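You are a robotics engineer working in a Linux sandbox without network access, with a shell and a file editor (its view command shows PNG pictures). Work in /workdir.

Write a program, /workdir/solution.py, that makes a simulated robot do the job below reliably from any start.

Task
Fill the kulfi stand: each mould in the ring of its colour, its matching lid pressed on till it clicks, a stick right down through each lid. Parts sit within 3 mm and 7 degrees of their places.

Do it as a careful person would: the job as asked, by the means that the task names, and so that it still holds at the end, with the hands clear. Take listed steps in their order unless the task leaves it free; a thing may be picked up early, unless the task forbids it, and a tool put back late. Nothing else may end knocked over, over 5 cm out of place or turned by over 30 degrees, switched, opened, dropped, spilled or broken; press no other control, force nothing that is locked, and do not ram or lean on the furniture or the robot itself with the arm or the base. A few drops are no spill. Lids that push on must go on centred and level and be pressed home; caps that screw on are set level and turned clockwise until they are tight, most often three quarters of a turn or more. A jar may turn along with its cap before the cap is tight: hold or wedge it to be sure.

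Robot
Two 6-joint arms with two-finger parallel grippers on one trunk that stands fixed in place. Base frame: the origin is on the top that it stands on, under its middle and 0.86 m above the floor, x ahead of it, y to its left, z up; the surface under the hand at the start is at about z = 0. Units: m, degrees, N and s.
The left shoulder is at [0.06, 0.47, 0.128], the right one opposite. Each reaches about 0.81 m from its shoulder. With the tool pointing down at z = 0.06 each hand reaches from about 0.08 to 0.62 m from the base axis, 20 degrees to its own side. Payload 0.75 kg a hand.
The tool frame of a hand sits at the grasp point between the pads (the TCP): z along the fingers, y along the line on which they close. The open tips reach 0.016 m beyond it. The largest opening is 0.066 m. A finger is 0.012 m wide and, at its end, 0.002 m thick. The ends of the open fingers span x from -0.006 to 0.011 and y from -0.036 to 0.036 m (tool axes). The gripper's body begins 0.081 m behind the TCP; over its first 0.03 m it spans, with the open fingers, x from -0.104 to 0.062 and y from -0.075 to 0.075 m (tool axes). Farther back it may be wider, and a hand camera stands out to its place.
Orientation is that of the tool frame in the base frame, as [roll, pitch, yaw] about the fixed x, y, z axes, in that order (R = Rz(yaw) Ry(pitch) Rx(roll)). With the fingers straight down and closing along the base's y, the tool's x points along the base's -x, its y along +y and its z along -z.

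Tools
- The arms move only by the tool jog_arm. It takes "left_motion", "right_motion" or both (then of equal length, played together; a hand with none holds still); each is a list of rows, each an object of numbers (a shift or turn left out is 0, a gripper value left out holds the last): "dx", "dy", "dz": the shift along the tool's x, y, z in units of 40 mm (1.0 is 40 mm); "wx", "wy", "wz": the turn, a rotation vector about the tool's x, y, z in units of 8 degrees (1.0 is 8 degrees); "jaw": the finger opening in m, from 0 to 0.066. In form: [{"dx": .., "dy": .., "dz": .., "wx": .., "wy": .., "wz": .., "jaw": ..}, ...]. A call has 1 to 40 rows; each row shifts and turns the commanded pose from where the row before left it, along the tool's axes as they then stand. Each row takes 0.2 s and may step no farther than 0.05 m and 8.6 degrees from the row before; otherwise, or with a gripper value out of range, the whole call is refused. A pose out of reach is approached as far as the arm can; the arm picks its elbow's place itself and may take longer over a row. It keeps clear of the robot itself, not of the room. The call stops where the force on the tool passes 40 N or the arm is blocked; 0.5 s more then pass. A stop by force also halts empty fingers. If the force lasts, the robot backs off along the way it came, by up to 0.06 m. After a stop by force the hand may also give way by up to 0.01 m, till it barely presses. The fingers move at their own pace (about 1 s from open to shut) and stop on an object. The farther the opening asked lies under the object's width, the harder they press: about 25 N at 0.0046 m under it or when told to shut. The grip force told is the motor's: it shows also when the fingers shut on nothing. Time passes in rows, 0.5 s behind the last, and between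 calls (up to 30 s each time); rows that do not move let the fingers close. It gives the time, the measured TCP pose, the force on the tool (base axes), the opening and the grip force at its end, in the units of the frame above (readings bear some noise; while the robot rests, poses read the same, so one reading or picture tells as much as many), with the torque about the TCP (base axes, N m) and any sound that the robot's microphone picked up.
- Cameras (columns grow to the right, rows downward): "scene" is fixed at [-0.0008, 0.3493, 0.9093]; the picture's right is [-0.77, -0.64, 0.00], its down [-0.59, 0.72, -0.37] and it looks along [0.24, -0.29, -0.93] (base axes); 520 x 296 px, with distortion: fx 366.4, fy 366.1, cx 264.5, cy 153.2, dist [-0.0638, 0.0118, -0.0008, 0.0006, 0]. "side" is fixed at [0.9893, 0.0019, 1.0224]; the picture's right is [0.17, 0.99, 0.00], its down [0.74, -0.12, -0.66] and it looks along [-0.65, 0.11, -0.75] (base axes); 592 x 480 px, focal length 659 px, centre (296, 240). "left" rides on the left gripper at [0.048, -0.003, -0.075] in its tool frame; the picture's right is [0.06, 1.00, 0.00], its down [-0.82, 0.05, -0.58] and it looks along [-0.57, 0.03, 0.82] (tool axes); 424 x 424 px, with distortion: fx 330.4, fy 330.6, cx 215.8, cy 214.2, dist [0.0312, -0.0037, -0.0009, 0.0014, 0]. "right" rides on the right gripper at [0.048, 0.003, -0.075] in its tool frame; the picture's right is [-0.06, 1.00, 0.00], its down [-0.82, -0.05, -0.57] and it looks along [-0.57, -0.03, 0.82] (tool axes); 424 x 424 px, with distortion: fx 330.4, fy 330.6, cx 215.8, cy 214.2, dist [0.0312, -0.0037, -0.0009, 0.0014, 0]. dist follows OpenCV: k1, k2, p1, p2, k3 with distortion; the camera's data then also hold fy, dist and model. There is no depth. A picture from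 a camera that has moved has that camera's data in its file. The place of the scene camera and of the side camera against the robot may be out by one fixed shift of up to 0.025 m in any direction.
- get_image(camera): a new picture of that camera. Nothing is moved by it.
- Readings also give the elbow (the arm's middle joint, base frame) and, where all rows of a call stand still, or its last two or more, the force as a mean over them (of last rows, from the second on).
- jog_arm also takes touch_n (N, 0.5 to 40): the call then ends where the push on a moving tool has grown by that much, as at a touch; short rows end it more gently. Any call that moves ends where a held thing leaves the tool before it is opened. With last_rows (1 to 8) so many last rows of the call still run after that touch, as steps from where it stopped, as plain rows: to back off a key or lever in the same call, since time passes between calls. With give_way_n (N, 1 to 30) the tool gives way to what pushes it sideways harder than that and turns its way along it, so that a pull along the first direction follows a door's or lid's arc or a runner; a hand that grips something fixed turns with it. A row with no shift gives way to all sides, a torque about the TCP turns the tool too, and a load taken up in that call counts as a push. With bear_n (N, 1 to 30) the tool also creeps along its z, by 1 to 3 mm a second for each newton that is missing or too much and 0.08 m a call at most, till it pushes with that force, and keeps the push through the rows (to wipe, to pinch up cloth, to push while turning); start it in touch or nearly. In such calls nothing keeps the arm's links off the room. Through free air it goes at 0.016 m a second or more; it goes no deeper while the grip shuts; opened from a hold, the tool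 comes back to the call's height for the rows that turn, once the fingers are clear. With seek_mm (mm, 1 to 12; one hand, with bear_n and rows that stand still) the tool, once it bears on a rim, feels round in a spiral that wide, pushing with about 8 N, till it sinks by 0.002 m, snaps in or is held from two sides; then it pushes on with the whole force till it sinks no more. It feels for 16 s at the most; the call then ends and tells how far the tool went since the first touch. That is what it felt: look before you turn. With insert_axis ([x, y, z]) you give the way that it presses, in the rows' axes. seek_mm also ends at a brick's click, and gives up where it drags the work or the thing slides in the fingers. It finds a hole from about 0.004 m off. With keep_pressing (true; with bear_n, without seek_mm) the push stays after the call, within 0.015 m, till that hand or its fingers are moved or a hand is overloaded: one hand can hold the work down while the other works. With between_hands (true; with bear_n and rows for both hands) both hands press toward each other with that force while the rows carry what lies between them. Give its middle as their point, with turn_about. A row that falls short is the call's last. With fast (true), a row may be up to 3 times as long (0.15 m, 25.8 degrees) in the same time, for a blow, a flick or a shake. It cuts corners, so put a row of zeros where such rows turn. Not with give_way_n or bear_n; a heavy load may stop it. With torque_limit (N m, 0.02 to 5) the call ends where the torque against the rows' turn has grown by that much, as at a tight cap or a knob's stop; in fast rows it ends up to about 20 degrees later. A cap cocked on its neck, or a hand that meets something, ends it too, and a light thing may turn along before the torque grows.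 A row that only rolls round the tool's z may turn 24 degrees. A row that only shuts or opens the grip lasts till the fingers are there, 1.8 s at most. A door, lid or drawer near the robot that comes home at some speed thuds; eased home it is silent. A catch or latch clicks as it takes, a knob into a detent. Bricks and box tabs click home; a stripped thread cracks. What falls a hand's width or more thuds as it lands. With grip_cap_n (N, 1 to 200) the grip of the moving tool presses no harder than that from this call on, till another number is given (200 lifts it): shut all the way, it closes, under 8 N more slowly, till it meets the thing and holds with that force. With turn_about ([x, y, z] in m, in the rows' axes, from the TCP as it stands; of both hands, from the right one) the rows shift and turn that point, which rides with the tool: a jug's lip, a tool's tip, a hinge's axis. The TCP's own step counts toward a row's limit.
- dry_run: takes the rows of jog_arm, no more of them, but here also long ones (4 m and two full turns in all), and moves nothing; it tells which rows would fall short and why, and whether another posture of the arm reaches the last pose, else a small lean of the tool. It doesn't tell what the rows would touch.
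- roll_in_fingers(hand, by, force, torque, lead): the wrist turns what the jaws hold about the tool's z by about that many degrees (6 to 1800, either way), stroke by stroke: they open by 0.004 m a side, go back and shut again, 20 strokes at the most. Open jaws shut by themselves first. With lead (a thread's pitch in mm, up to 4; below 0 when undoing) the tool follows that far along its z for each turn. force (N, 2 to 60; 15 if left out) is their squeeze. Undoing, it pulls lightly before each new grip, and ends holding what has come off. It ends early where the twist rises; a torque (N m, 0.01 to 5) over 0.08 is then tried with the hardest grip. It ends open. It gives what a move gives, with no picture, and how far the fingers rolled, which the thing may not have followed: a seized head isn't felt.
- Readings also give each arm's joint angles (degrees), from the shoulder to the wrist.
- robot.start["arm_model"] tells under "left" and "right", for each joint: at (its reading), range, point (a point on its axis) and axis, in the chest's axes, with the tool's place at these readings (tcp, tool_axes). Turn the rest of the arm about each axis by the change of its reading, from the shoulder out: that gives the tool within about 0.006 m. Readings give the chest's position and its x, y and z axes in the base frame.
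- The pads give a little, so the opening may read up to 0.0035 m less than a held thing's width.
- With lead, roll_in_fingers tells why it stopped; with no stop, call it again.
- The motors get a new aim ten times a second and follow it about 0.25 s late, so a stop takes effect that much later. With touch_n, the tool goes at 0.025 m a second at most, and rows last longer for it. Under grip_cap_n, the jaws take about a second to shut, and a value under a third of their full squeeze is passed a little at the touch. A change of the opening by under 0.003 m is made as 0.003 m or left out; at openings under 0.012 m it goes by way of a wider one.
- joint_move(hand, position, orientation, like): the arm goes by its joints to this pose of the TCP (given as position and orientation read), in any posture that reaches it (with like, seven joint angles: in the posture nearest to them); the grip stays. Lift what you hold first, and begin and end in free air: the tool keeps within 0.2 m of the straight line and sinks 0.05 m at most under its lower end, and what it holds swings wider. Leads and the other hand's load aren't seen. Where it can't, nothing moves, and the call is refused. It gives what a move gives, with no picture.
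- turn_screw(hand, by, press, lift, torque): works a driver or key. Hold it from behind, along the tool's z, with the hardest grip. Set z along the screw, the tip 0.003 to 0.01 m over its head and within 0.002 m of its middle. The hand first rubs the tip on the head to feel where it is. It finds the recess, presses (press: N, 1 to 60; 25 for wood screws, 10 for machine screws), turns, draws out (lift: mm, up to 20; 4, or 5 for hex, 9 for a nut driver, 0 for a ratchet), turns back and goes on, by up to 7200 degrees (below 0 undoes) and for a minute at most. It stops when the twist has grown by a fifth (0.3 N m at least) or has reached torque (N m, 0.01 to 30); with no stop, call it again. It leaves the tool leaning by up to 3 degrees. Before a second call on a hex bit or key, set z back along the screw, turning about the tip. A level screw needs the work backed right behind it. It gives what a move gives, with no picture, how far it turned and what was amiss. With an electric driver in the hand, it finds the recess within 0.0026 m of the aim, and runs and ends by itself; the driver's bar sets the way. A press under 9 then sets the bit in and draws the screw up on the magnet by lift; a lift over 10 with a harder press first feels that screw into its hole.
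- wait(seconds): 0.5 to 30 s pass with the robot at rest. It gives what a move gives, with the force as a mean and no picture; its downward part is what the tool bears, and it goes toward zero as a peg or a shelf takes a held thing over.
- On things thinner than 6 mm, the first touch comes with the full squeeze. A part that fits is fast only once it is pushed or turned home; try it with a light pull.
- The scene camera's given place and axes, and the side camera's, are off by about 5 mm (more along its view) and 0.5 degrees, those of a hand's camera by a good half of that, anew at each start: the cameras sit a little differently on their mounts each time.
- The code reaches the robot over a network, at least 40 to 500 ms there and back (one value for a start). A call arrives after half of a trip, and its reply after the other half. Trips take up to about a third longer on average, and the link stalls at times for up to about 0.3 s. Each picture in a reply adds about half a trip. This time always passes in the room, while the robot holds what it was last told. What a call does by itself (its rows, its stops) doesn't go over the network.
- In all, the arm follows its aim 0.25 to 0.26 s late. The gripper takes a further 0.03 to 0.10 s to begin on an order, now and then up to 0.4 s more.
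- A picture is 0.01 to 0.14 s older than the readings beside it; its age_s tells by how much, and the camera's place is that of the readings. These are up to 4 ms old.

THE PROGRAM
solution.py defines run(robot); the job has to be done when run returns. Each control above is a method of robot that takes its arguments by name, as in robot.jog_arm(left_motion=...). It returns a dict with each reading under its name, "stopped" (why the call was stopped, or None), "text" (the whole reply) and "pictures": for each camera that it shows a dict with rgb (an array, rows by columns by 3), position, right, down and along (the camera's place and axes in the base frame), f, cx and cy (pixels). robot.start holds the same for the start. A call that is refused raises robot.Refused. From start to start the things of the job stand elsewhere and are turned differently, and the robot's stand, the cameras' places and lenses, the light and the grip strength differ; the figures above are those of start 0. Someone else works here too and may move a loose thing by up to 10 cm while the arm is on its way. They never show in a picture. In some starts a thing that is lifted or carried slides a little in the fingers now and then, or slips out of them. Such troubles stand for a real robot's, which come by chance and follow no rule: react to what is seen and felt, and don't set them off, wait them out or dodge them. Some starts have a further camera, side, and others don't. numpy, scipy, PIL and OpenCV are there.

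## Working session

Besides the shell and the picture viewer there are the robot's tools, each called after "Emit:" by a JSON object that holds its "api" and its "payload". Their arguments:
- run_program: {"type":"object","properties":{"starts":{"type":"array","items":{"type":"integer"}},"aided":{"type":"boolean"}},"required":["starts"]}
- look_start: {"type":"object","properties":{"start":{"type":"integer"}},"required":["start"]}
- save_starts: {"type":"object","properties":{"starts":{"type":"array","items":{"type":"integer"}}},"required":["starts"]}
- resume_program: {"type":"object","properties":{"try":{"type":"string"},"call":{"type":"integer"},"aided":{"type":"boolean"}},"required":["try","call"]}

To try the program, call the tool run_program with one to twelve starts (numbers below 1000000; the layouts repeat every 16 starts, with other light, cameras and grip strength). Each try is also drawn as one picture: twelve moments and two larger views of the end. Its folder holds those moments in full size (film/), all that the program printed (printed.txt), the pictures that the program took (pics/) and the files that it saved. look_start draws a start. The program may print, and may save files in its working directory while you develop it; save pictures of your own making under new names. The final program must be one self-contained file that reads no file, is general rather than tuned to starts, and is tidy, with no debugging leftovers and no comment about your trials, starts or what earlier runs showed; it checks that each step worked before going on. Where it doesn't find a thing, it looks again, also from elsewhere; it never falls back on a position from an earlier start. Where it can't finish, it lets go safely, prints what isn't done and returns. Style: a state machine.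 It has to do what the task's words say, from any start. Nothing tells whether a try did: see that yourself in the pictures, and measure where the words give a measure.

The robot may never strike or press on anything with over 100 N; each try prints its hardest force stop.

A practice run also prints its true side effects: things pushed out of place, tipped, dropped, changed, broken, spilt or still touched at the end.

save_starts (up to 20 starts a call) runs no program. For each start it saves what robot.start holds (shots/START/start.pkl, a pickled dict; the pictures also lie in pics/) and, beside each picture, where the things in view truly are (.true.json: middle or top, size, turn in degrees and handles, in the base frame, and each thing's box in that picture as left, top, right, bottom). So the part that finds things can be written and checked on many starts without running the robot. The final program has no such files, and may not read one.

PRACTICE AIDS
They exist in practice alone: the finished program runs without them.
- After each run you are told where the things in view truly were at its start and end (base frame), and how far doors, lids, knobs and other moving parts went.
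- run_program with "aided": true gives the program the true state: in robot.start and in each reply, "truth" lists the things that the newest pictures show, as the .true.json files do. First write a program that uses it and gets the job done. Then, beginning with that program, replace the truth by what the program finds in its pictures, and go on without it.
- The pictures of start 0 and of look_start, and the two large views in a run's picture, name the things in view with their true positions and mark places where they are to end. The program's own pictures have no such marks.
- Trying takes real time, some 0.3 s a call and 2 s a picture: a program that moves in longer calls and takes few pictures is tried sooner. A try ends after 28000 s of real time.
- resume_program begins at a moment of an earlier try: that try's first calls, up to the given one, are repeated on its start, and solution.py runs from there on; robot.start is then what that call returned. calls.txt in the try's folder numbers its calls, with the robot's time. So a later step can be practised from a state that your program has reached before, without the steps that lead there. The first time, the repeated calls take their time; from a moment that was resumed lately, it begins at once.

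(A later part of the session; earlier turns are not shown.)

```bash
cd /workdir && cat src/b_vision.py
```

```text
# --------------------------------------------------------------------------------------- vision

UNKNOWN = 2


def disc(radius):
    return cv2.getStructuringElement(cv2.MORPH_ELLIPSE, (2 * radius + 1,) * 2)


def grown(mask, radius):
    return cv2.dilate(mask.astype(np.uint8), disc(radius)) > 0


def draw_hulls(size, hulls):
    image = np.zeros(size, np.uint8)
    for pixels in hulls:
        cv2.fillConvexPoly(image, cv2.convexHull(np.int32(pixels * 8 + 0.5)), 1, shift=3)
    return image > 0


def camera_pose(picture):
    u, _, v = np.linalg.svd(np.column_stack([picture["right"], picture["down"], picture["along"]]))
    return Pose(np.array(picture["position"], float), u @ v)


class View:
    """A picture with the place of its camera, and the pixels that the fingers hide."""

    def __init__(self, picture, camera):
        self.camera = camera
        self.rgb = np.asarray(picture["rgb"], np.float32)
        self.size = self.rgb.shape[:2]
        self.focal = np.array([picture["f"], picture.get("fy", picture["f"])])
        self.centre = np.array([picture["cx"], picture["cy"]])
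        self.distortion = np.array(picture.get("dist", np.zeros(5)), float)
        self.hsv = cv2.cvtColor(cv2.GaussianBlur(self.rgb, (0, 0), 0.7) / 255, cv2.COLOR_RGB2HSV)
        self.hidden = np.zeros(self.size, bool)
        self.joints = None

    def chroma(self, colour):
        """A channel that is high on this colour and near zero on grey, however bright."""
        r, g, b = np.moveaxis(self.rgb, 2, 0)
        if colour == "red":
            return r - np.maximum(g, b)
        if colour == "green":
            return g - np.maximum(r, b)
        if colour == "blue":
            return b - (np.maximum(r, g) + r) / 2
        return (np.minimum(r, g) if colour == "yellow" else r) - b

    def mask(self, colour):
        hue, tolerance, saturation = HUES[colour]
        return ((np.abs(wrap(self.hsv[..., 0] - hue)) < tolerance) & (self.hsv[..., 1] > saturation)
                & (self.hsv[..., 1] * self.hsv[..., 2] > (0.13 if colour == "wood" else 0.05)) & ~self.hidden)

    def project(self, points):
        local = (np.asarray(points) - self.camera.p) @ self.camera.R
        depth = np.maximum(local[..., 2], 1e-3)
        x, y = local[..., 0] / depth, local[..., 1] / depth
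        k1, k2, p1, p2, k3 = self.distortion
        r2 = np.minimum(x * x + y * y, 2.0)
        k = 1 + r2 * (k1 + r2 * (k2 + r2 * k3))
        skew = np.where(r2 < 2.0, 1.0, 0.0)
        bent = [x * k + skew * (2 * p1 * x * y + p2 * (r2 + 2 * x * x)),
                y * k + skew * (p1 * (r2 + 2 * y * y) + 2 * p2 * x * y)]
        return np.clip(np.stack(bent, -1) * self.focal + self.centre, -1e4, 1e4)

    def on_level(self, pixel, z):
        """Where the ray through a pixel meets the height z; None where it looks away."""
        matrix = np.array([[self.focal[0], 0, self.centre[0]], [0, self.focal[1], self.centre[1]], [0, 0, 1]])
        x, y = cv2.undistortPoints(np.array([[pixel]], float), matrix, self.distortion)[0, 0]
        ray = self.camera.R @ [x, y, 1]
        return self.camera.p + ray * (z - self.camera.p[2]) / ray[2] if ray[2] < -0.1 else None

    def sample(self, image, pixels, outside=0.0):
        return map_coordinates(np.asarray(image, np.float32), [pixels[..., 1], pixels[..., 0]], order=1, cval=outside)

    def shows(self, pixels):
        return self.sample(self.hidden, pixels, 1.0) < 0.01

    def silhouette(self, pieces, grow):
        ahead = [points for points in pieces if ((points - self.camera.p) @ self.camera.R[:, 2]).min() > 0.005]
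        return grown(draw_hulls(self.size, [self.project(points) for points in ahead]), grow)

    def cover(self, parts, grow):
        return self.silhouette([piece for part in parts for piece in part.pieces(24)], grow)

    def labels(self, colour, known=()):
        """For each pixel: is it of this colour, is it background, or can nothing be told (UNKNOWN)?"""
        labels = self.mask(colour).astype(np.uint8)
        others = np.any([self.mask(other) for other in COLOURS if other != colour], axis=0) & (labels == 0)
        labels[others | self.hidden | self.cover(known, 2)] = UNKNOWN
        return labels

    def overlap(self, part, labels):
        """The share of a part that can be judged here, how much of that has its colour, and how much around it."""
        hulls = [self.project(points) for points in part.pieces(16)]
        low, high = np.floor(np.vstack(hulls).min(0)) - 6, np.ceil(np.vstack(hulls).max(0)) + 6
        if np.any(high < 0) or np.any(low > self.size[::-1]) or np.any(high - low > 700):
            return 0.0, 0.0, 0.0
        patch = cv2.warpAffine(labels, np.column_stack([np.eye(2), -low]), np.int32(high - low).tolist(),
                               flags=cv2.INTER_NEAREST, borderValue=UNKNOWN)
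        inside = draw_hulls(patch.shape, [hull - low for hull in hulls])
        within, around = patch[inside], patch[grown(inside, 4) & ~grown(inside, 1)]
        within, around = within[within != UNKNOWN], around[around != UNKNOWN]
        return len(within) / max(inside.sum(), 1), within.sum() / (len(within) + 1), around.sum() / (len(around) + 1)

    def outline(self, part):
        """Points along a part's outline in this picture, and their outward normals."""
        hulls, runs = [], []
        for points in part.pieces():
            pixels = self.project(points)
            order = cv2.convexHull(np.float32(pixels), returnPoints=False)[:, 0]
            order = np.append(order, order[0])
            steps = np.diff(pixels[order], axis=0)
            run = np.append(0, np.cumsum(np.linalg.norm(steps, axis=1) + 1e-9))
            marks = np.arange(0, run[-1], max(2.0, run[-1] / 200))
            i = np.searchsorted(run, marks, "right") - 1
            share = ((marks - run[i]) / (run[i + 1] - run[i]))[:, None]
            normals = steps[i][:, ::-1] * [1, -1] / (run[i + 1] - run[i])[:, None]
            runs.append((points[order[i]] * (1 - share) + points[order[i + 1]] * share, normals))
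            hulls.append(np.float32(pixels[order]))
        for k, (points, normals) in enumerate(runs):
            for hull in hulls[:k] + hulls[k + 1:]:
                free = [cv2.pointPolygonTest(hull, pixel, True) < -2 for pixel in self.project(points).tolist()]
                points, normals = points[free], normals[free]
            runs[k] = (points, normals)
        return np.vstack([run[0] for run in runs]), np.vstack([run[1] for run in runs])

    def edges(self, channel, pixels, normals, reach):
        """Where the channel drops most steeply along each normal, to a fraction of a pixel."""
        along = np.arange(-reach - 3, reach + 3.1, 0.5)
        line = pixels[:, None] + normals[:, None] * along[:, None]
        across = (normals[:, ::-1] * [1, -1])[:, None]
        profile = sum(self.sample(channel, line + k * across, np.nan) for k in (-1, 0, 1)) / 3
        drop, along = np.nan_to_num(profile[:, :-4] - profile[:, 4:], nan=-1e3), along[2:-2]
        best = np.argmax(np.where(np.abs(along) <= reach, drop, -1e4), axis=1)
        window = best[:, None] + np.arange(-3, 4)
        near = np.take_along_axis(drop, window, 1)
        weight = np.clip(near - near[:, 3:4] / 2, 1e-9, None)
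        found = pixels + normals * ((weight * along[window]).sum(1) / weight.sum(1))[:, None]
        clear = (near[:, 3] > 10) & (near[:, 3] >= near[:, 2:5].max(1)) & (near.min(1) > -500)
        return found, clear & self.shows(found)


@dataclass
class Fit:
    """A part as measured: the share of its outline that was in view, and of that the share found."""
    part: Part
    seen: float
    quality: float


def fit_part(views, guess, shift, tilt, reaches=(8, 5, 3, 2), clutter=()):
    """Move a guessed part till its outline lies on the colour edges of the views.

    `shift` (x, y, z) and `tilt` (degrees) tell how far the guess may be out. `clutter` lists parts
    that hide this one or merge with it; their pixels are left out.
    """
    frame, pivot = frame_about(guess.axis), guess.middle
    spread = np.append(np.broadcast_to(shift, 3), np.radians([tilt, tilt]))
    channels = [view.chroma(guess.colour) for view in views]
    covers = [view.cover(clutter, 3) for view in views]

    def motion(x):
        R = from_rotvec(frame[:, :2] @ (x[3:] * spread[3:]))
        return Pose(pivot + x[:3] * spread[:3] - R @ pivot, R)

    def misses(x, matches):
        moved = motion(x)
        return np.concatenate([((view.project(moved.apply(points)) - found) * normals).sum(1)
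                               for view, points, found, normals in matches])

    x = np.zeros(5)
    for reach in reaches:
        matches, total, visible = [], 0, 0
        for view, channel, cover in zip(views, channels, covers):
            points, normals = view.outline(guess.carried(motion(x)))
            pixels = view.project(points)
            shown = view.shows(pixels) & (view.sample(cover, pixels) < 0.01)
            found, clear = view.edges(channel, pixels, normals, reach)
            keep = shown & clear
            matches.append((view, motion(x).inverse().apply(points[keep]), found[keep], normals[keep]))
            total, visible = total + len(points), visible + shown.sum()
        if len(misses(x, matches)) < 10:
            return Fit(guess, visible / max(total, 1), 0.0)
        for _ in range(4):
            error = misses(x, matches)
            slope = np.column_stack([(misses(x + 1e-3 * e, matches) - error) / 1e-3 for e in np.eye(5)])
            weight = 0.3 / (1 + (error / (0.3 * reach)) ** 2)
            x = x - np.linalg.solve(slope.T @ (slope * weight[:, None]) + np.eye(5), slope.T @ (weight * error) + x)
    return Fit(guess.carried(motion(x)), visible / total, float((np.abs(misses(x, matches)) < 1.2).sum() / visible))


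def level_grid(centre, half, step):
    span = np.arange(-half, half + step / 2, step)
    x, y = np.meshgrid(span, span, indexing="ij")
    return centre + np.stack([x, y, np.zeros_like(x)], -1)


def find_ring(view, colour, centre, half):
    """The middle of the best empty ring of this colour around a place, or None."""
    step = 0.002
    grid = level_grid(np.array([centre[0], centre[1], RING_TOP]), half + 0.04, step)
    top_down = view.sample(view.mask(colour), view.project(grid))
    radius = np.linalg.norm(level_grid(np.zeros(3), 0.038, step), axis=-1)
    band = (radius > RING_INNER + 0.001) & (radius < RING_OUTER - 0.001)
    hole, around = radius < RING_INNER - 0.005, (radius > RING_OUTER + 0.003) & (radius < 0.038)
    kernel = band / band.sum() - hole / hole.sum() - around / around.sum()
    score = cv2.filter2D(top_down, -1, np.float32(kernel), borderType=cv2.BORDER_CONSTANT)
    best = np.unravel_index(np.argmax(score), score.shape)
    return grid[best] if score[best] > 0.45 else None


@dataclass
class Stand:
    """The stand's middle at ring height, the heading of its row, and each colour's place in the row."""
    centre: np.ndarray
    heading: float
    slots: dict

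    @property
    def pose(self):
        return Pose(self.centre, rot_z(np.radians(self.heading)))

    def local(self, colour):
        return np.array([self.slots[colour] * RING_PITCH, 0.0, 0.0])

    def ring(self, colour):
        return Part("ring", colour, self.pose.apply(self.local(colour)), UP)


def find_stand(view):
    """The stand, if the view shows its four rings in a row."""
    rings = [find_ring(view, colour, (0.35, 0.0), 0.65) for colour in COLOURS]
    if any(ring is None for ring in rings):
        return None
    centre = np.mean(rings, axis=0)
    row = unit(max((a - b for a in rings for b in rings), key=np.linalg.norm))
    places = np.argsort(np.argsort((rings - centre) @ row)) - 1.5
    stand = Stand(centre, heading_of(row), dict(zip(COLOURS, places)))
    even = all(flat_distance(stand.ring(colour).foot, ring) < 0.015 for colour, ring in zip(COLOURS, rings))
    return stand if even else None


def ring_marks(view, stand, colour, reach):
    """Edge points of an empty ring: where they lie on the stand, where in the picture, and their normals."""
    marks = []
    for radius, outward in ((RING_OUTER, 1), (RING_INNER, -1)):
        radial = circle(1.0, 0.0, 40)
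        points = stand.local(colour) + radius * radial
        if outward < 0:
            far_wall = ((stand.pose.inverse().apply(view.camera.p) - points) * radial).sum(1) < 0
            points[far_wall, 2] -= RING_DEPTH
        pixels = view.project(stand.pose.apply(points))
        tangents = view.project(stand.pose.apply(points + 1e-4 * np.cross(UP, radial))) - pixels
        normals = -outward * tangents[:, ::-1] * [1, -1] / (np.linalg.norm(tangents, axis=1)[:, None] + 1e-12)
        found, clear = view.edges(view.chroma(colour), pixels, normals, reach)
        marks.append(np.hstack([points, found, normals])[clear])
    return np.vstack(marks)




def attitudes(kind, colour):
    """The ways in which a loose part can come to rest, each standing on the origin."""
    slope = {"mould": 0.1, "stick": 0.055, "lid": -1.5}[kind]
    count = {"mould": 12, "stick": 24, "lid": 4}[kind]
    axes = [UP] + [unit(toward(360 * k / count) + slope * UP) for k in range(count)]
    parts = [Part(kind, colour, np.zeros(3), axis) for axis in axes + [unit([1e-3, 0, -1])] * (kind != "stick")]
    return [part.shifted(-part.bottom * UP) for part in parts]


class Search:
    """Finds the loose parts of one colour that agree with all of several views."""

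    def __init__(self, views, colour, known, area):
        self.views, self.colour, self.known, self.area = views, colour, list(known), area
        self.labels = [view.labels(colour, known) for view in views]

    def score(self, part):
        seen, filled, spilt = np.transpose([view.overlap(part, own) for view, own in zip(self.views, self.labels)])
        return float(seen @ (filled - 0.7 * spilt) / (seen.sum() + 0.4))

    def blobs(self, view, labels):
        """The middles of the patches that are about as large as a part, or as a stick's knob."""
        scale = view.focal[0] / (view.camera.p[2] * 1.15)
        least, most, neck = (0.008, 0.035, 0.004) if self.colour == "wood" else (0.022, 0.085, 0.002)
        mask = cv2.morphologyEx(np.uint8(labels == 1), cv2.MORPH_OPEN, disc(max(1, round(neck * scale))))
        _, _, stats, middles = cv2.connectedComponentsWithStats(mask)
        return [middle for middle, area in zip(middles[1:], stats[1:, cv2.CC_STAT_AREA])
                if least < np.sqrt(area) / scale < most]

    def guesses(self, kind):
        """For each patch in each view, the resting places of such a part that would explain it best."""
        resting = attitudes(kind, self.colour)
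        for view, labels in zip(self.views, self.labels):
            for pixel in self.blobs(view, labels):
                rated = []
                for part in resting:
                    mark = part.at({"mould": 0.04, "lid": 0.008, "stick": 0.094}[kind])
                    for level in (BOARD_TOP - 0.002, RING_TOP):
                        place = view.on_level(pixel, level + mark[2])
                        if place is not None and self.area.holds(place, level):
                            guess = part.shifted(place - mark)
                            guess.sunk = HOLDER_DEPTH * (kind == "stick" and part.tilt < 1)
                            seen, filled, spilt = view.overlap(guess, labels)
                            rated.append((np.sqrt(seen) * (filled - spilt), guess))
                yield from (guess for _, guess in sorted(rated, key=lambda pair: -pair[0])[:3])

    def find(self, kinds):
        """The best match among these kinds of part, which is then set aside; None if nothing matches."""
        best, best_score = None, 0.45
        for kind in kinds:
            for guess in sorted(self.guesses(kind), key=self.score, reverse=True)[:2]:
                upright = kind == "stick" and guess.tilt < 1
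                fit = fit_part(self.views, guess, (0.008, 0.008, 0.001 if upright else 0.004), 0.7 if upright else 12,
                               (10, 7, 4, 3, 2), self.known)
                score = self.score(fit.part)
                if score > best_score and fit.quality > 0.3:
                    best, best_score = fit.part, score
        if best is not None:
            self.known.append(best)
            for view, labels in zip(self.views, self.labels):
                labels[view.cover([best], 3)] = UNKNOWN
        return best
```

```bash
cd /workdir && cat src/c_hand.py
```

```text
# ----------------------------------------------------------------------------------------- hand

OPEN = 0.066
PAD_X, TIP_Z = 0.003, 0.0155      # the pads' middle line and the fingertips, in the tool frame
LAG_AHEAD = np.radians([0.2, 0.15, 0.3, 0.05, 0.05, 0.05])
LAG_BACK = -np.radians([0.2, 0.75, 0.35, 0.05, 0.05, 0.05])
STIFFNESS = np.array([100, 250, 260, 40, 100, 40])     # of the joints, in N m per radian


class Setback(Exception):
    """A step did not work out."""


def finger_pieces(gap):
    """Each finger as the corners of a convex body, in the tool frame."""
    corners = [(x, y, TIP_Z) for x in (-0.003, 0.0095) for y in (0.0, 0.003)]
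    corners += [(x, y, -0.055) for x in (-0.016, 0.030) for y in (0.0, 0.016)]
    return [(np.array(corners) + [0, gap / 2, 0]) * [1, side, 1] for side in (1, -1)]


class Hand:
    """One arm with its gripper and camera. Poses are true ones, corrected by the calibration."""

    def __init__(self, robot, side):
        self.robot, self.side, self.chain = robot, side, Chain(side)
        self.errors = np.zeros(13)    # joint zeros (6), camera shift (3) and turn (3), height
        self.take(robot.start)
        self.aimed = self.joints
        self.mount = self.chain.forward(self.joints).inverse() @ camera_pose(robot.start["pictures"][side])

    def take(self, reply):
        read = Pose(np.array(reply[f"{self.side}_position"], float),
                    Rotation.from_euler("xyz", reply[f"{self.side}_orientation"], degrees=True).as_matrix())
        told = np.radians(np.delete(reply[f"{self.side}_joint angles"], 2))
        exact = self.chain.inverse(read, told)
        self.joints = exact if exact is not None and np.abs(exact - told).max() < 0.02 else told
        self.gap = reply[f"{self.side}_finger_gap"]
        self.force = np.array(reply[f"{self.side}_ft_force"], float)
        self.reply = reply

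    def pose_at(self, joints):
        return self.chain.forward(joints + self.errors[:6]).shifted(self.errors[12] * UP)

    def camera_at(self, joints):
        return self.pose_at(joints) @ Pose(self.errors[6:9], from_rotvec(self.errors[9:12])) @ self.mount

    def joints_for(self, pose, near=None):
        joints = self.chain.inverse(pose.shifted(-self.errors[12] * UP), near)
        return None if joints is None else joints - self.errors[:6]

    def raised(self, joints, height):
        """This posture lifted: straight up where the arm reaches that, else about the shoulder."""
        pose = self.pose_at(joints)
        lifted = self.joints_for(pose.shifted(height * UP), joints)
        if Chain.allows(lifted) and np.abs(lifted - joints).max() < 0.9:
            return lifted
        return joints - [0, height / max(flat_distance(pose.p, self.chain.shoulder), 0.3), 0, 0, 0, 0]

    @property
    def pose(self):
        return self.pose_at(self.joints)

    def sees(self, point):
        """Is this point of the tool frame well within the camera's picture?"""
        x, y, z = self.mount.inverse().apply(point)
        return max(abs(x), abs(y)) < 0.58 * z

    def look(self):
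        """A view from the hand's camera, with the fingers blanked out."""
        picture = self.robot.get_image(camera=self.side)["pictures"][self.side]
        joints = self.chain.inverse(camera_pose(picture) @ self.mount.inverse(), self.joints)
        if joints is not None and np.abs(joints - self.joints).max() < 0.03:
            self.joints = joints
        view = View(picture, self.camera_at(self.joints))
        view.joints = self.joints
        view.hidden = view.silhouette([self.pose.apply(piece) for piece in finger_pieces(self.gap)], 7)
        return view

    def rows(self, path, jaw=None):
        """The rows of a call that lead the commanded pose through these joint angles."""
        rows, last = [], self.chain.forward(self.aimed)
        for joints in path:
            start, end = last, self.chain.forward(joints)
            whole = start.inverse() @ end
            count = int(max(np.linalg.norm(whole.p) / 0.048, np.linalg.norm(to_rotvec(whole.R)) / 0.145)) + 1
            for k in range(1, count + 1):
                step = last.inverse() @ start.blend(end, k / count)
                values = np.append(step.p / 0.04, np.degrees(to_rotvec(step.R)) / 8)
                rows.append(dict(zip(("dx", "dy", "dz", "wx", "wy", "wz"), values.tolist())))
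                last = last @ step
        if jaw is not None:
            rows[0]["jaw"] = float(np.clip(jaw, 0, OPEN))
        return rows

    def follow(self, path, jaw=None, **options):
        """Command these joint angles one after the other."""
        rows = self.rows(path, jaw)
        for first in range(0, len(rows), 40):
            self.take(self.robot.jog_arm(**{f"{self.side}_motion": rows[first:first + 40]}, **options))
            if self.reply["stopped"]:
                self.aimed = self.joints
                raise Setback(self.reply["stopped"])
        self.aimed = path[-1]

    def line_path(self, target, step):
        """Joint angles along a straight line, eased at its ends."""
        origin, path = self.pose, [self.joints]
        turn = np.degrees(np.linalg.norm(to_rotvec(origin.R.T @ target.R)))
        for share in ease(int(1.4 * max(np.linalg.norm(target.p - origin.p) / step, turn / 6)) + 1):
            path.append(self.joints_for(origin.blend(target, share), path[-1]))
            if path[-1] is None:
                raise Setback("out of reach")
        return path[1:]

    def glide(self, path, jaw=None):
        """Follow a path through free air, each joint aimed ahead by as much as friction holds it back."""
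        led, before, lead = [], self.joints, np.clip(self.aimed - self.joints, LAG_BACK, LAG_AHEAD)
        for joints in path:
            moves = np.abs(joints - before) > 0.002
            lead = np.where(moves, np.where(joints > before, LAG_AHEAD, LAG_BACK), lead)
            before = np.where(moves, joints, before)
            led.append(joints + lead)
        self.follow(led, jaw)
        if np.linalg.norm(self.pose.p - self.pose_at(path[-1]).p) > 0.02:
            self.aimed = self.joints
            raise Setback("the arm fell short")
        self.aimed = self.aimed + 0.4 * (self.joints - path[-1])     # the command itself is never told

    def line(self, target, step=0.03, jaw=None):
        self.glide(self.line_path(target, step), jaw)

    def nudge(self, shift, step=0.008):
        """Shift the command, so that it keeps its lead and friction changes little."""
        lead = self.aimed - self.joints
        path = [joints + lead for joints in self.line_path(self.pose.shifted(shift), step)]
        self.follow(path + path[-1:])

    def centre(self, point, place, tolerance, tries=6):
        """Bring a point of the tool over a place. Its height is left alone: going up would reverse the friction."""
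        for _ in range(tries):
            miss = (place - self.pose.apply(point)) * [1, 1, 0]
            if np.linalg.norm(miss) < tolerance:
                return
            self.nudge(0.8 * miss)

    def lower(self, point, height, slack=0.005):
        """Let a point of the tool down to a height. Gives by how much it stayed above, held up by something."""
        for attempt in range(4):
            left = self.pose.apply(point)[2] - height
            if left < 0.0005 or slack <= 0:
                break
            drop = min(left, slack + 0.001) if attempt else left
            self.nudge(-drop * UP)
            slack -= drop - (left - self.pose.apply(point)[2] + height)
        return self.pose.apply(point)[2] - height

    def push(self, rest, force):
        """From the joint angles at which the tool touches, push straight down with about this force."""
        height = self.chain.forward(rest).p[2]
        levers = np.array([self.chain.forward(rest + 1e-4 * e).p[2] - height for e in np.eye(6)]) / 1e-4
        self.follow([rest - force * levers / STIFFNESS] * 2)

    def jaws(self, gap, force=None):
        self.follow([self.aimed], gap, **({} if force is None else {"grip_cap_n": force}))


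def ease(count):
    return (1 - np.cos(np.pi * np.arange(1, count + 1) / count)) / 2


def joint_path(stops, step=6.5):
    """Joint angles along a line through these postures, eased at its ends and at most `step` degrees apart."""
    legs = np.degrees(np.abs(np.diff(stops, axis=0)) * [1.6, 1.8, 1.4, 1, 1, 1]).max(1)
    run = np.append(0, np.cumsum(legs + 1e-6))
    marks = run[-1] * ease(int(np.pi / 2 * run[-1] / step) + 2)
    return list(np.column_stack([np.interp(marks, run, angles) for angles in np.transpose(stops)]))


class Calibration:
    """Finds the arm's joint zeros, its camera's seat and the stand's place from views of the rings."""

    SPREAD = np.array([0.012, 0.012, 0.012, 0.035, 0.035, 0.035] + [0.003] * 3 + [0.006] * 3
                      + [0.003, 0.05, 0.05, 0.2])

    def __init__(self, hand, stand):
        self.hand, self.stand, self.views = hand, stand, []
        self.first = np.append(stand.centre[:2], np.radians(stand.heading))
        self.x = np.zeros(16)

    def adopt(self, x):
        self.hand.errors = x[:13] * self.SPREAD[:13]
        x0, y0, heading = self.first + x[13:] * self.SPREAD[13:]
        self.stand.centre, self.stand.heading = np.array([x0, y0, RING_TOP]), np.degrees(heading)
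        for view, _ in self.views:
            view.camera = self.hand.camera_at(view.joints)

    def misses(self, x):
        self.adopt(x)
        return np.concatenate([((view.project(self.stand.pose.apply(m[:, :3])) - m[:, 3:5]) * m[:, 5:]).sum(1)
                               for view, m in self.views])

    def solve(self, scale):
        self.x = least_squares(lambda x: np.append(self.misses(x) * 0.5, x), self.x, loss="soft_l1", f_scale=scale).x
        self.adopt(self.x)

    def add(self, view):
        """Take one more view into account. Gives whether it showed enough of the rings."""
        found = {colour: find_ring(view, colour, self.stand.ring(colour).foot, 0.03) for colour in COLOURS}
        centres = [np.concatenate([self.stand.local(colour), view.project(place), normal])
                   for colour, place in found.items() if place is not None for normal in np.eye(2)]
        if len(centres) < 4:
            return False
        self.views.append((view, np.array(centres * 10)))
        self.solve(3.0)
        for reach in (6, 3):
            self.views[-1] = (view, np.vstack([ring_marks(view, self.stand, colour, reach) for colour in COLOURS]))
            self.solve(0.5)
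        return True

    @property
    def error(self):
        """The usual distance, in pixels, between the rings' edges and where they should lie."""
        return float(np.median(np.abs(self.misses(self.x))))
```

```bash
cd /workdir && cat src/d_plan.py
```

```text
# ------------------------------------------------------------------------------------- planning

def box_points(*spans):
    """Points on the faces of a box that has these spans along x, y and z."""
    grid = np.stack(np.meshgrid(*[np.linspace(a, b, int((b - a) / 0.016) + 2) for a, b in spans]), -1).reshape(-1, 3)
    return grid[np.any((grid == grid.min(0)) | (grid == grid.max(0)), axis=1)]


def finger_points(gap):
    return np.vstack([piece[:4] + share * (piece[4:] - piece[:4])
                      for piece in finger_pieces(gap) for share in np.linspace(0, 1.35, 12)])


def outside(excess):
    """The signed distance from a body, given by how far a point exceeds each of its bounds."""
    return np.linalg.norm(np.maximum(excess, 0), axis=0) + np.minimum(np.max(excess, axis=0), 0)


HAND_BODY = np.vstack([box_points((-0.035, 0.035), (-0.075, 0.075), (-0.111, -0.081)),     # the fingers' rail
                       box_points((-0.104, 0.062), (-0.03, 0.03), (-0.125, -0.081)),       # bracket and camera
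                       box_points((-0.035, 0.035), (-0.035, 0.035), (-0.24, -0.125))])     # wrist
GRIP_POINT = np.array([PAD_X, 0.0, 0.005])
SIGHT = unit([-0.48, 0.0, 0.88])       # in the tool frame: the line from the camera that the fingers leave free
BACK_OFF = 0.07


@dataclass(frozen=True)
class Handling:
    """How a kind of part is taken: where along it, how wide and how hard, and what opening shows a hold."""
    height: float
    opening: float
    force: float
    hold: tuple
    lift: float


HANDLING = {"mould": Handling(0.066, OPEN, 14, (0.034, 0.046), 0.05),
            "lid": Handling(0.016, 0.036, 22, (0.010, 0.018), 0.04),
            "stick": Handling(0.096, 0.036, 22, (0.009, 0.016), 0.055)}


class Area:
    """The work area around the stand. Anything may stand beyond it, so the arm stays inside."""

    def __init__(self, stand):
        across = toward(stand.heading - 90)
        self.pose = Pose(stand.centre * [1, 1, 0], rot_z(np.radians(stand.heading - 90 * np.sign(across[0]))))
        self.far, self.wide = 0.225, 0.38

    def local(self, points):
        return self.pose.inverse().apply(points)

    def holds(self, place, level):
        """Can a part rest there: on the top within reach of the work, or else on the stand?"""
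        x, y, _ = self.local(place)
        if level > BOARD_TOP:
            return abs(x) < STAND_SIZE[1] and abs(y) < STAND_SIZE[0] / 2 + 0.02
        return -0.4 < x < self.far + 0.05 and abs(y) < self.wide + 0.03

    def take_in(self, part):
        x, y, _ = self.local(part.middle)
        self.far, self.wide = max(self.far, x + 0.05), max(self.wide, abs(y) + 0.1)


class Planner:
    """Chooses poses and paths that the arm reaches with ease and that keep clear of all that is known."""

    def __init__(self, hand, area, parts, holders=()):
        self.hand, self.area = hand, area
        shoulder = hand.chain.shoulder * [1, 1, 0]
        cones = [(shoulder, UP, 0.016, 0.11, 0.11), (shoulder, UP, 0.17, 0.07, 0.07),
                 (shoulder - [0.12, 0, 0], UP, 0.07, 0.07, 0.07),
                 (np.zeros(3), UP, 0.07, 0.055, 0.04), (np.zeros(3), unit([-0.25, 0, 1]), 0.9, 0.03, 0.03)]
        cones += [(place * [1, 1, 0], UP, BOARD_TOP + HOLDER_DEPTH, 0.033, 0.033) for place in holders]
        for part in parts:
            for piece in SHAPES[part.kind]:
                (r0, h0), (r1, h1) = piece[0], piece[-1]
                cones.append((part.at(h0), part.axis, h1 - h0, *((KNOB_RADIUS,) * 2 if len(piece) > 3 else (r0, r1))))
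        self.cones = [np.array(column) for column in zip(*cones)]

    def room(self, points):
        """How far the nearest of these points is from the robot's base and mast, the things and the area's bounds."""
        foot, axis, length, low, high = self.cones
        along = points @ axis.T - (foot * axis).sum(1)
        apart = (points ** 2).sum(1)[:, None] - 2 * points @ foot.T + (foot ** 2).sum(1) - along ** 2
        radial = np.sqrt(np.maximum(apart, 0)) - low - (high - low) * np.clip(along / length, 0, 1)
        x, y, z = self.area.local(points).T
        stand = [np.abs(x) - STAND_SIZE[1] / 2, np.abs(y) - STAND_SIZE[0] / 2, z - RING_TOP]
        return min(outside([radial, np.maximum(-along, along - length)]).min(), outside(stand).min(),
                   self.area.far - x.max(), self.area.wide - np.abs(y).max())

    def slack(self, joints, gap, held=None, free=False):
        """The room that the arm has in this posture; in `free` flight the fingers also keep off the top."""
        pose, chain = self.hand.pose_at(joints), self.hand.chain
        body, fingers = pose.apply(HAND_BODY), pose.apply(finger_points(gap))
        if held is not None:
            fingers = np.vstack([fingers, *held.carried(pose).pieces(10)])
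        upper = chain.elbow(joints) - chain.shoulder
        ahead = np.vstack([body[HAND_BODY[:, 2] > -0.13], fingers]) - chain.shoulder
        own = np.linalg.norm(ahead - np.clip(ahead @ upper / (upper @ upper), 0, 1)[:, None] * upper, axis=1).min()
        return min(self.room(body) - 0.006, body[:, 2].min() - BOARD_TOP - 0.006, own - 0.05, self.room(fingers) + 0.003,
                   fingers[:, 2].min() - BOARD_TOP if free else 1.0)

    def strain(self, poses, gap, held=None, free=False):
        """How awkward a run of poses is for the arm; infinite where it cannot take them."""
        postures = [self.hand.joints_for(pose) for pose in poses]
        if not all(Chain.allows(q) and abs(q[4]) > 0.2 and q[4] * postures[0][4] > 0 for q in postures):
            return np.inf
        _, lift, elbow, roll, pitch, twist = np.degrees(postures).T
        cramp = np.maximum([-30 - lift, 35 - elbow, elbow - 150, 35 - np.abs(pitch)], 0)
        cost = (((cramp / 18) ** 2).sum(0) + (roll / 70) ** 2 + (twist / 250) ** 2).max()
        slack = min(self.slack(joints, gap, held, free) for joints in postures)
        outreach = max(self.area.local(pose.apply(HAND_BODY))[:, 0].max() for pose in poses) - self.area.far + 0.055
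        return np.inf if slack < 0.004 else cost + 4 * max(1 - slack / 0.025, 0) ** 2 + (max(outreach, 0) / 0.013) ** 2

    def grips(self, part, lean):
        """Poses that take a part with the fingers at this angle to its axis, the easiest first."""
        handling, found = HANDLING[part.kind], []
        for turn in range(0, 360, 15):
            grip = grip_pose(part, frame_about(part.axis) @ aim(turn, lean))
            if grip is not None:
                poses = [grip, backed_off(grip), grip.shifted(handling.lift * UP)]
                found.append((self.strain(poses, handling.opening) + (grip.R[2, 1] / 0.3) ** 2, grip))
        return sorted((pair for pair in found if pair[0] < np.inf), key=lambda pair: pair[0])

    def release(self, held, goal, rise):
        """The easiest pose that sets a held part down as `goal`, coming from `rise` above, and its cost."""
        upright = turn_onto(held.axis, UP)
        poses = [pose_for(held, goal, frame_about(goal.axis) @ rot_z(np.radians(turn)) @ upright)
                 for turn in range(0, 360, 15)]
        costs = [self.strain([pose, pose.shifted(rise * UP), backed_off(pose, 0.04)], HANDLING[held.kind].opening)
                 + (pose.R[2, 1] / 0.3) ** 2 if pose.R[2, 2] < 0.05 else np.inf for pose in poses]
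        return min(costs), poses[int(np.argmin(costs))]

    def transfer(self, part, goal, rise):
        """The grip that best serves to bring a part to its goal, with its cost; no grip if there is none."""
        best = (np.inf, None)
        for lean in sorted(range(-100, 101, 5), key=abs):
            cost = (lean / 40) ** 2
            if cost > best[0]:
                break
            for strain, grip in self.grips(part, lean)[:1]:
                held = part.carried(grip.inverse())
                cost += strain + self.release(held, goal, rise)[0] + 2 * (not self.hand.sees(held.foot))
                best = min(best, (cost, grip), key=lambda pair: pair[0])
        return best

    def errand(self, part, seat, rise):
        """A grip for a part; and, where no grip serves its seat, a spot to lay it down on for a second grip."""
        cost, grip = self.transfer(part, seat, rise)
        if cost < (9 if part.kind == "mould" else 16):
            return grip, None
        for spot in self.spots(part)[:12]:
            onward, _ = self.transfer(spot, seat, rise)
            if onward < 6 and (first := self.transfer(part, spot, 0.03)[1]) is not None:
                return first, spot
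        if grip is None:
            raise Setback(f"the {part.name} cannot be reached")
        return grip, None

    def spots(self, part):
        """Free places on the board for a part, lying or standing as it does now; the roomiest first."""
        lying = part.tilt > 45 and part.kind != "lid"
        spots = []
        for resting in attitudes(part.kind, part.colour):
            if (80 < resting.tilt < 90) if lying else resting.tilt < 1:
                for x, y in ((x, y) for x in (-0.095, 0.095) for y in np.arange(-0.15, 0.22, 0.04)):
                    spot = resting.shifted(self.area.pose.apply([x, y, BOARD_TOP]) - resting.middle * [1, 1, 0])
                    spots.append((min(self.room(np.vstack(spot.pieces(10))), 0.03) - 0.05 * x, spot))
        return [spot for _, spot in sorted(spots, key=lambda pair: -pair[0])]

    def viewpoint(self, point, distance, heading, slant, held=None):
        """A pose from which the camera sees a point, looking about this way and this far off the vertical."""
        best = (np.inf, None)
        options = [((swing / 35) ** 2 + (tip / 14) ** 2 + ((scale - 1) / 0.15) ** 2, swing, tip, scale)
                   for swing in range(-180, 180, 15) for tip in range(-20, 31, 10) for scale in (0.85, 1, 1.2)]
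        for cost, swing, tip, scale in sorted(options):
            if cost > best[0]:
                break
            R = aim(heading + swing, slant + tip - angle_between(SIGHT, UP))
            pose = Pose(point - R @ (self.hand.mount.p + scale * distance * SIGHT), R)
            best = min(best, (cost + self.strain([pose], OPEN, held, free=True), pose), key=lambda pair: pair[0])
        return best[1]

    def route(self, target, gap, held=None):
        """The lowest path to a pose that has as much room as its two ends allow."""
        start, end = self.hand.joints, self.hand.joints_for(target)
        if end is None:
            raise Setback("out of reach")
        wanted = min(0.022, *(self.slack(joints, gap, held, free=True) - 0.002 for joints in (start, end)))
        best = (-np.inf, None)
        for height in (0.0, 0.03, 0.06, 0.1, 0.15, 0.2):
            top = max(self.hand.pose.p[2], target.p[2]) + height - 0.03
            stops = [self.hand.raised(joints, max(top - self.hand.pose_at(joints).p[2], height / 2)) for joints in (start, end)]
            path = joint_path([start, *stops, end] if height else [start, end])
            slack = min(self.slack(joints, gap, held, free=True) for joints in path)
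            best = max(best, (slack, path), key=lambda pair: pair[0])
            if slack >= wanted:
                break
        if best[0] < min(wanted, 0.003):
            raise Setback("no free way")
        return best[1]


def backed_off(pose, distance=BACK_OFF):
    return pose.shifted(-distance * pose.R[:, 2])


def pose_for(held, goal, R):
    """The tool pose, turned as nearly like R as may be, that puts a held part where `goal` is."""
    R = turn_onto(R @ held.axis, goal.axis) @ R
    return Pose(goal.foot - R @ held.foot, R)


def grip_pose(part, R):
    """The pose with this rotation that takes a part, the fingertips just clear of what lies under them."""
    handling = HANDLING[part.kind]
    if R[2, 2] > -0.5:
        return None
    height = handling.height - 0.006 * (part.kind == "mould") * np.linalg.norm(np.cross(R[:, 2], part.axis))
    pose = Pose(part.at(height) - R @ GRIP_POINT, R)
    tips = pose.apply(np.vstack([piece[:4] for piece in finger_pieces(handling.opening)]))
    if part.kind == "lid":
        over_disc = ((tips - part.at(LID_DISC)) @ part.axis).min()
        return pose.shifted((0.001 - over_disc) * part.axis) if R[:, 2] @ part.axis < -0.41 else None
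    lift = max(part.bottom + 0.002 - tips[:, 2].min(), 0.0) if part.tilt > 45 else 0.0
    return pose.shifted(lift * UP) if lift < 0.008 else None
```

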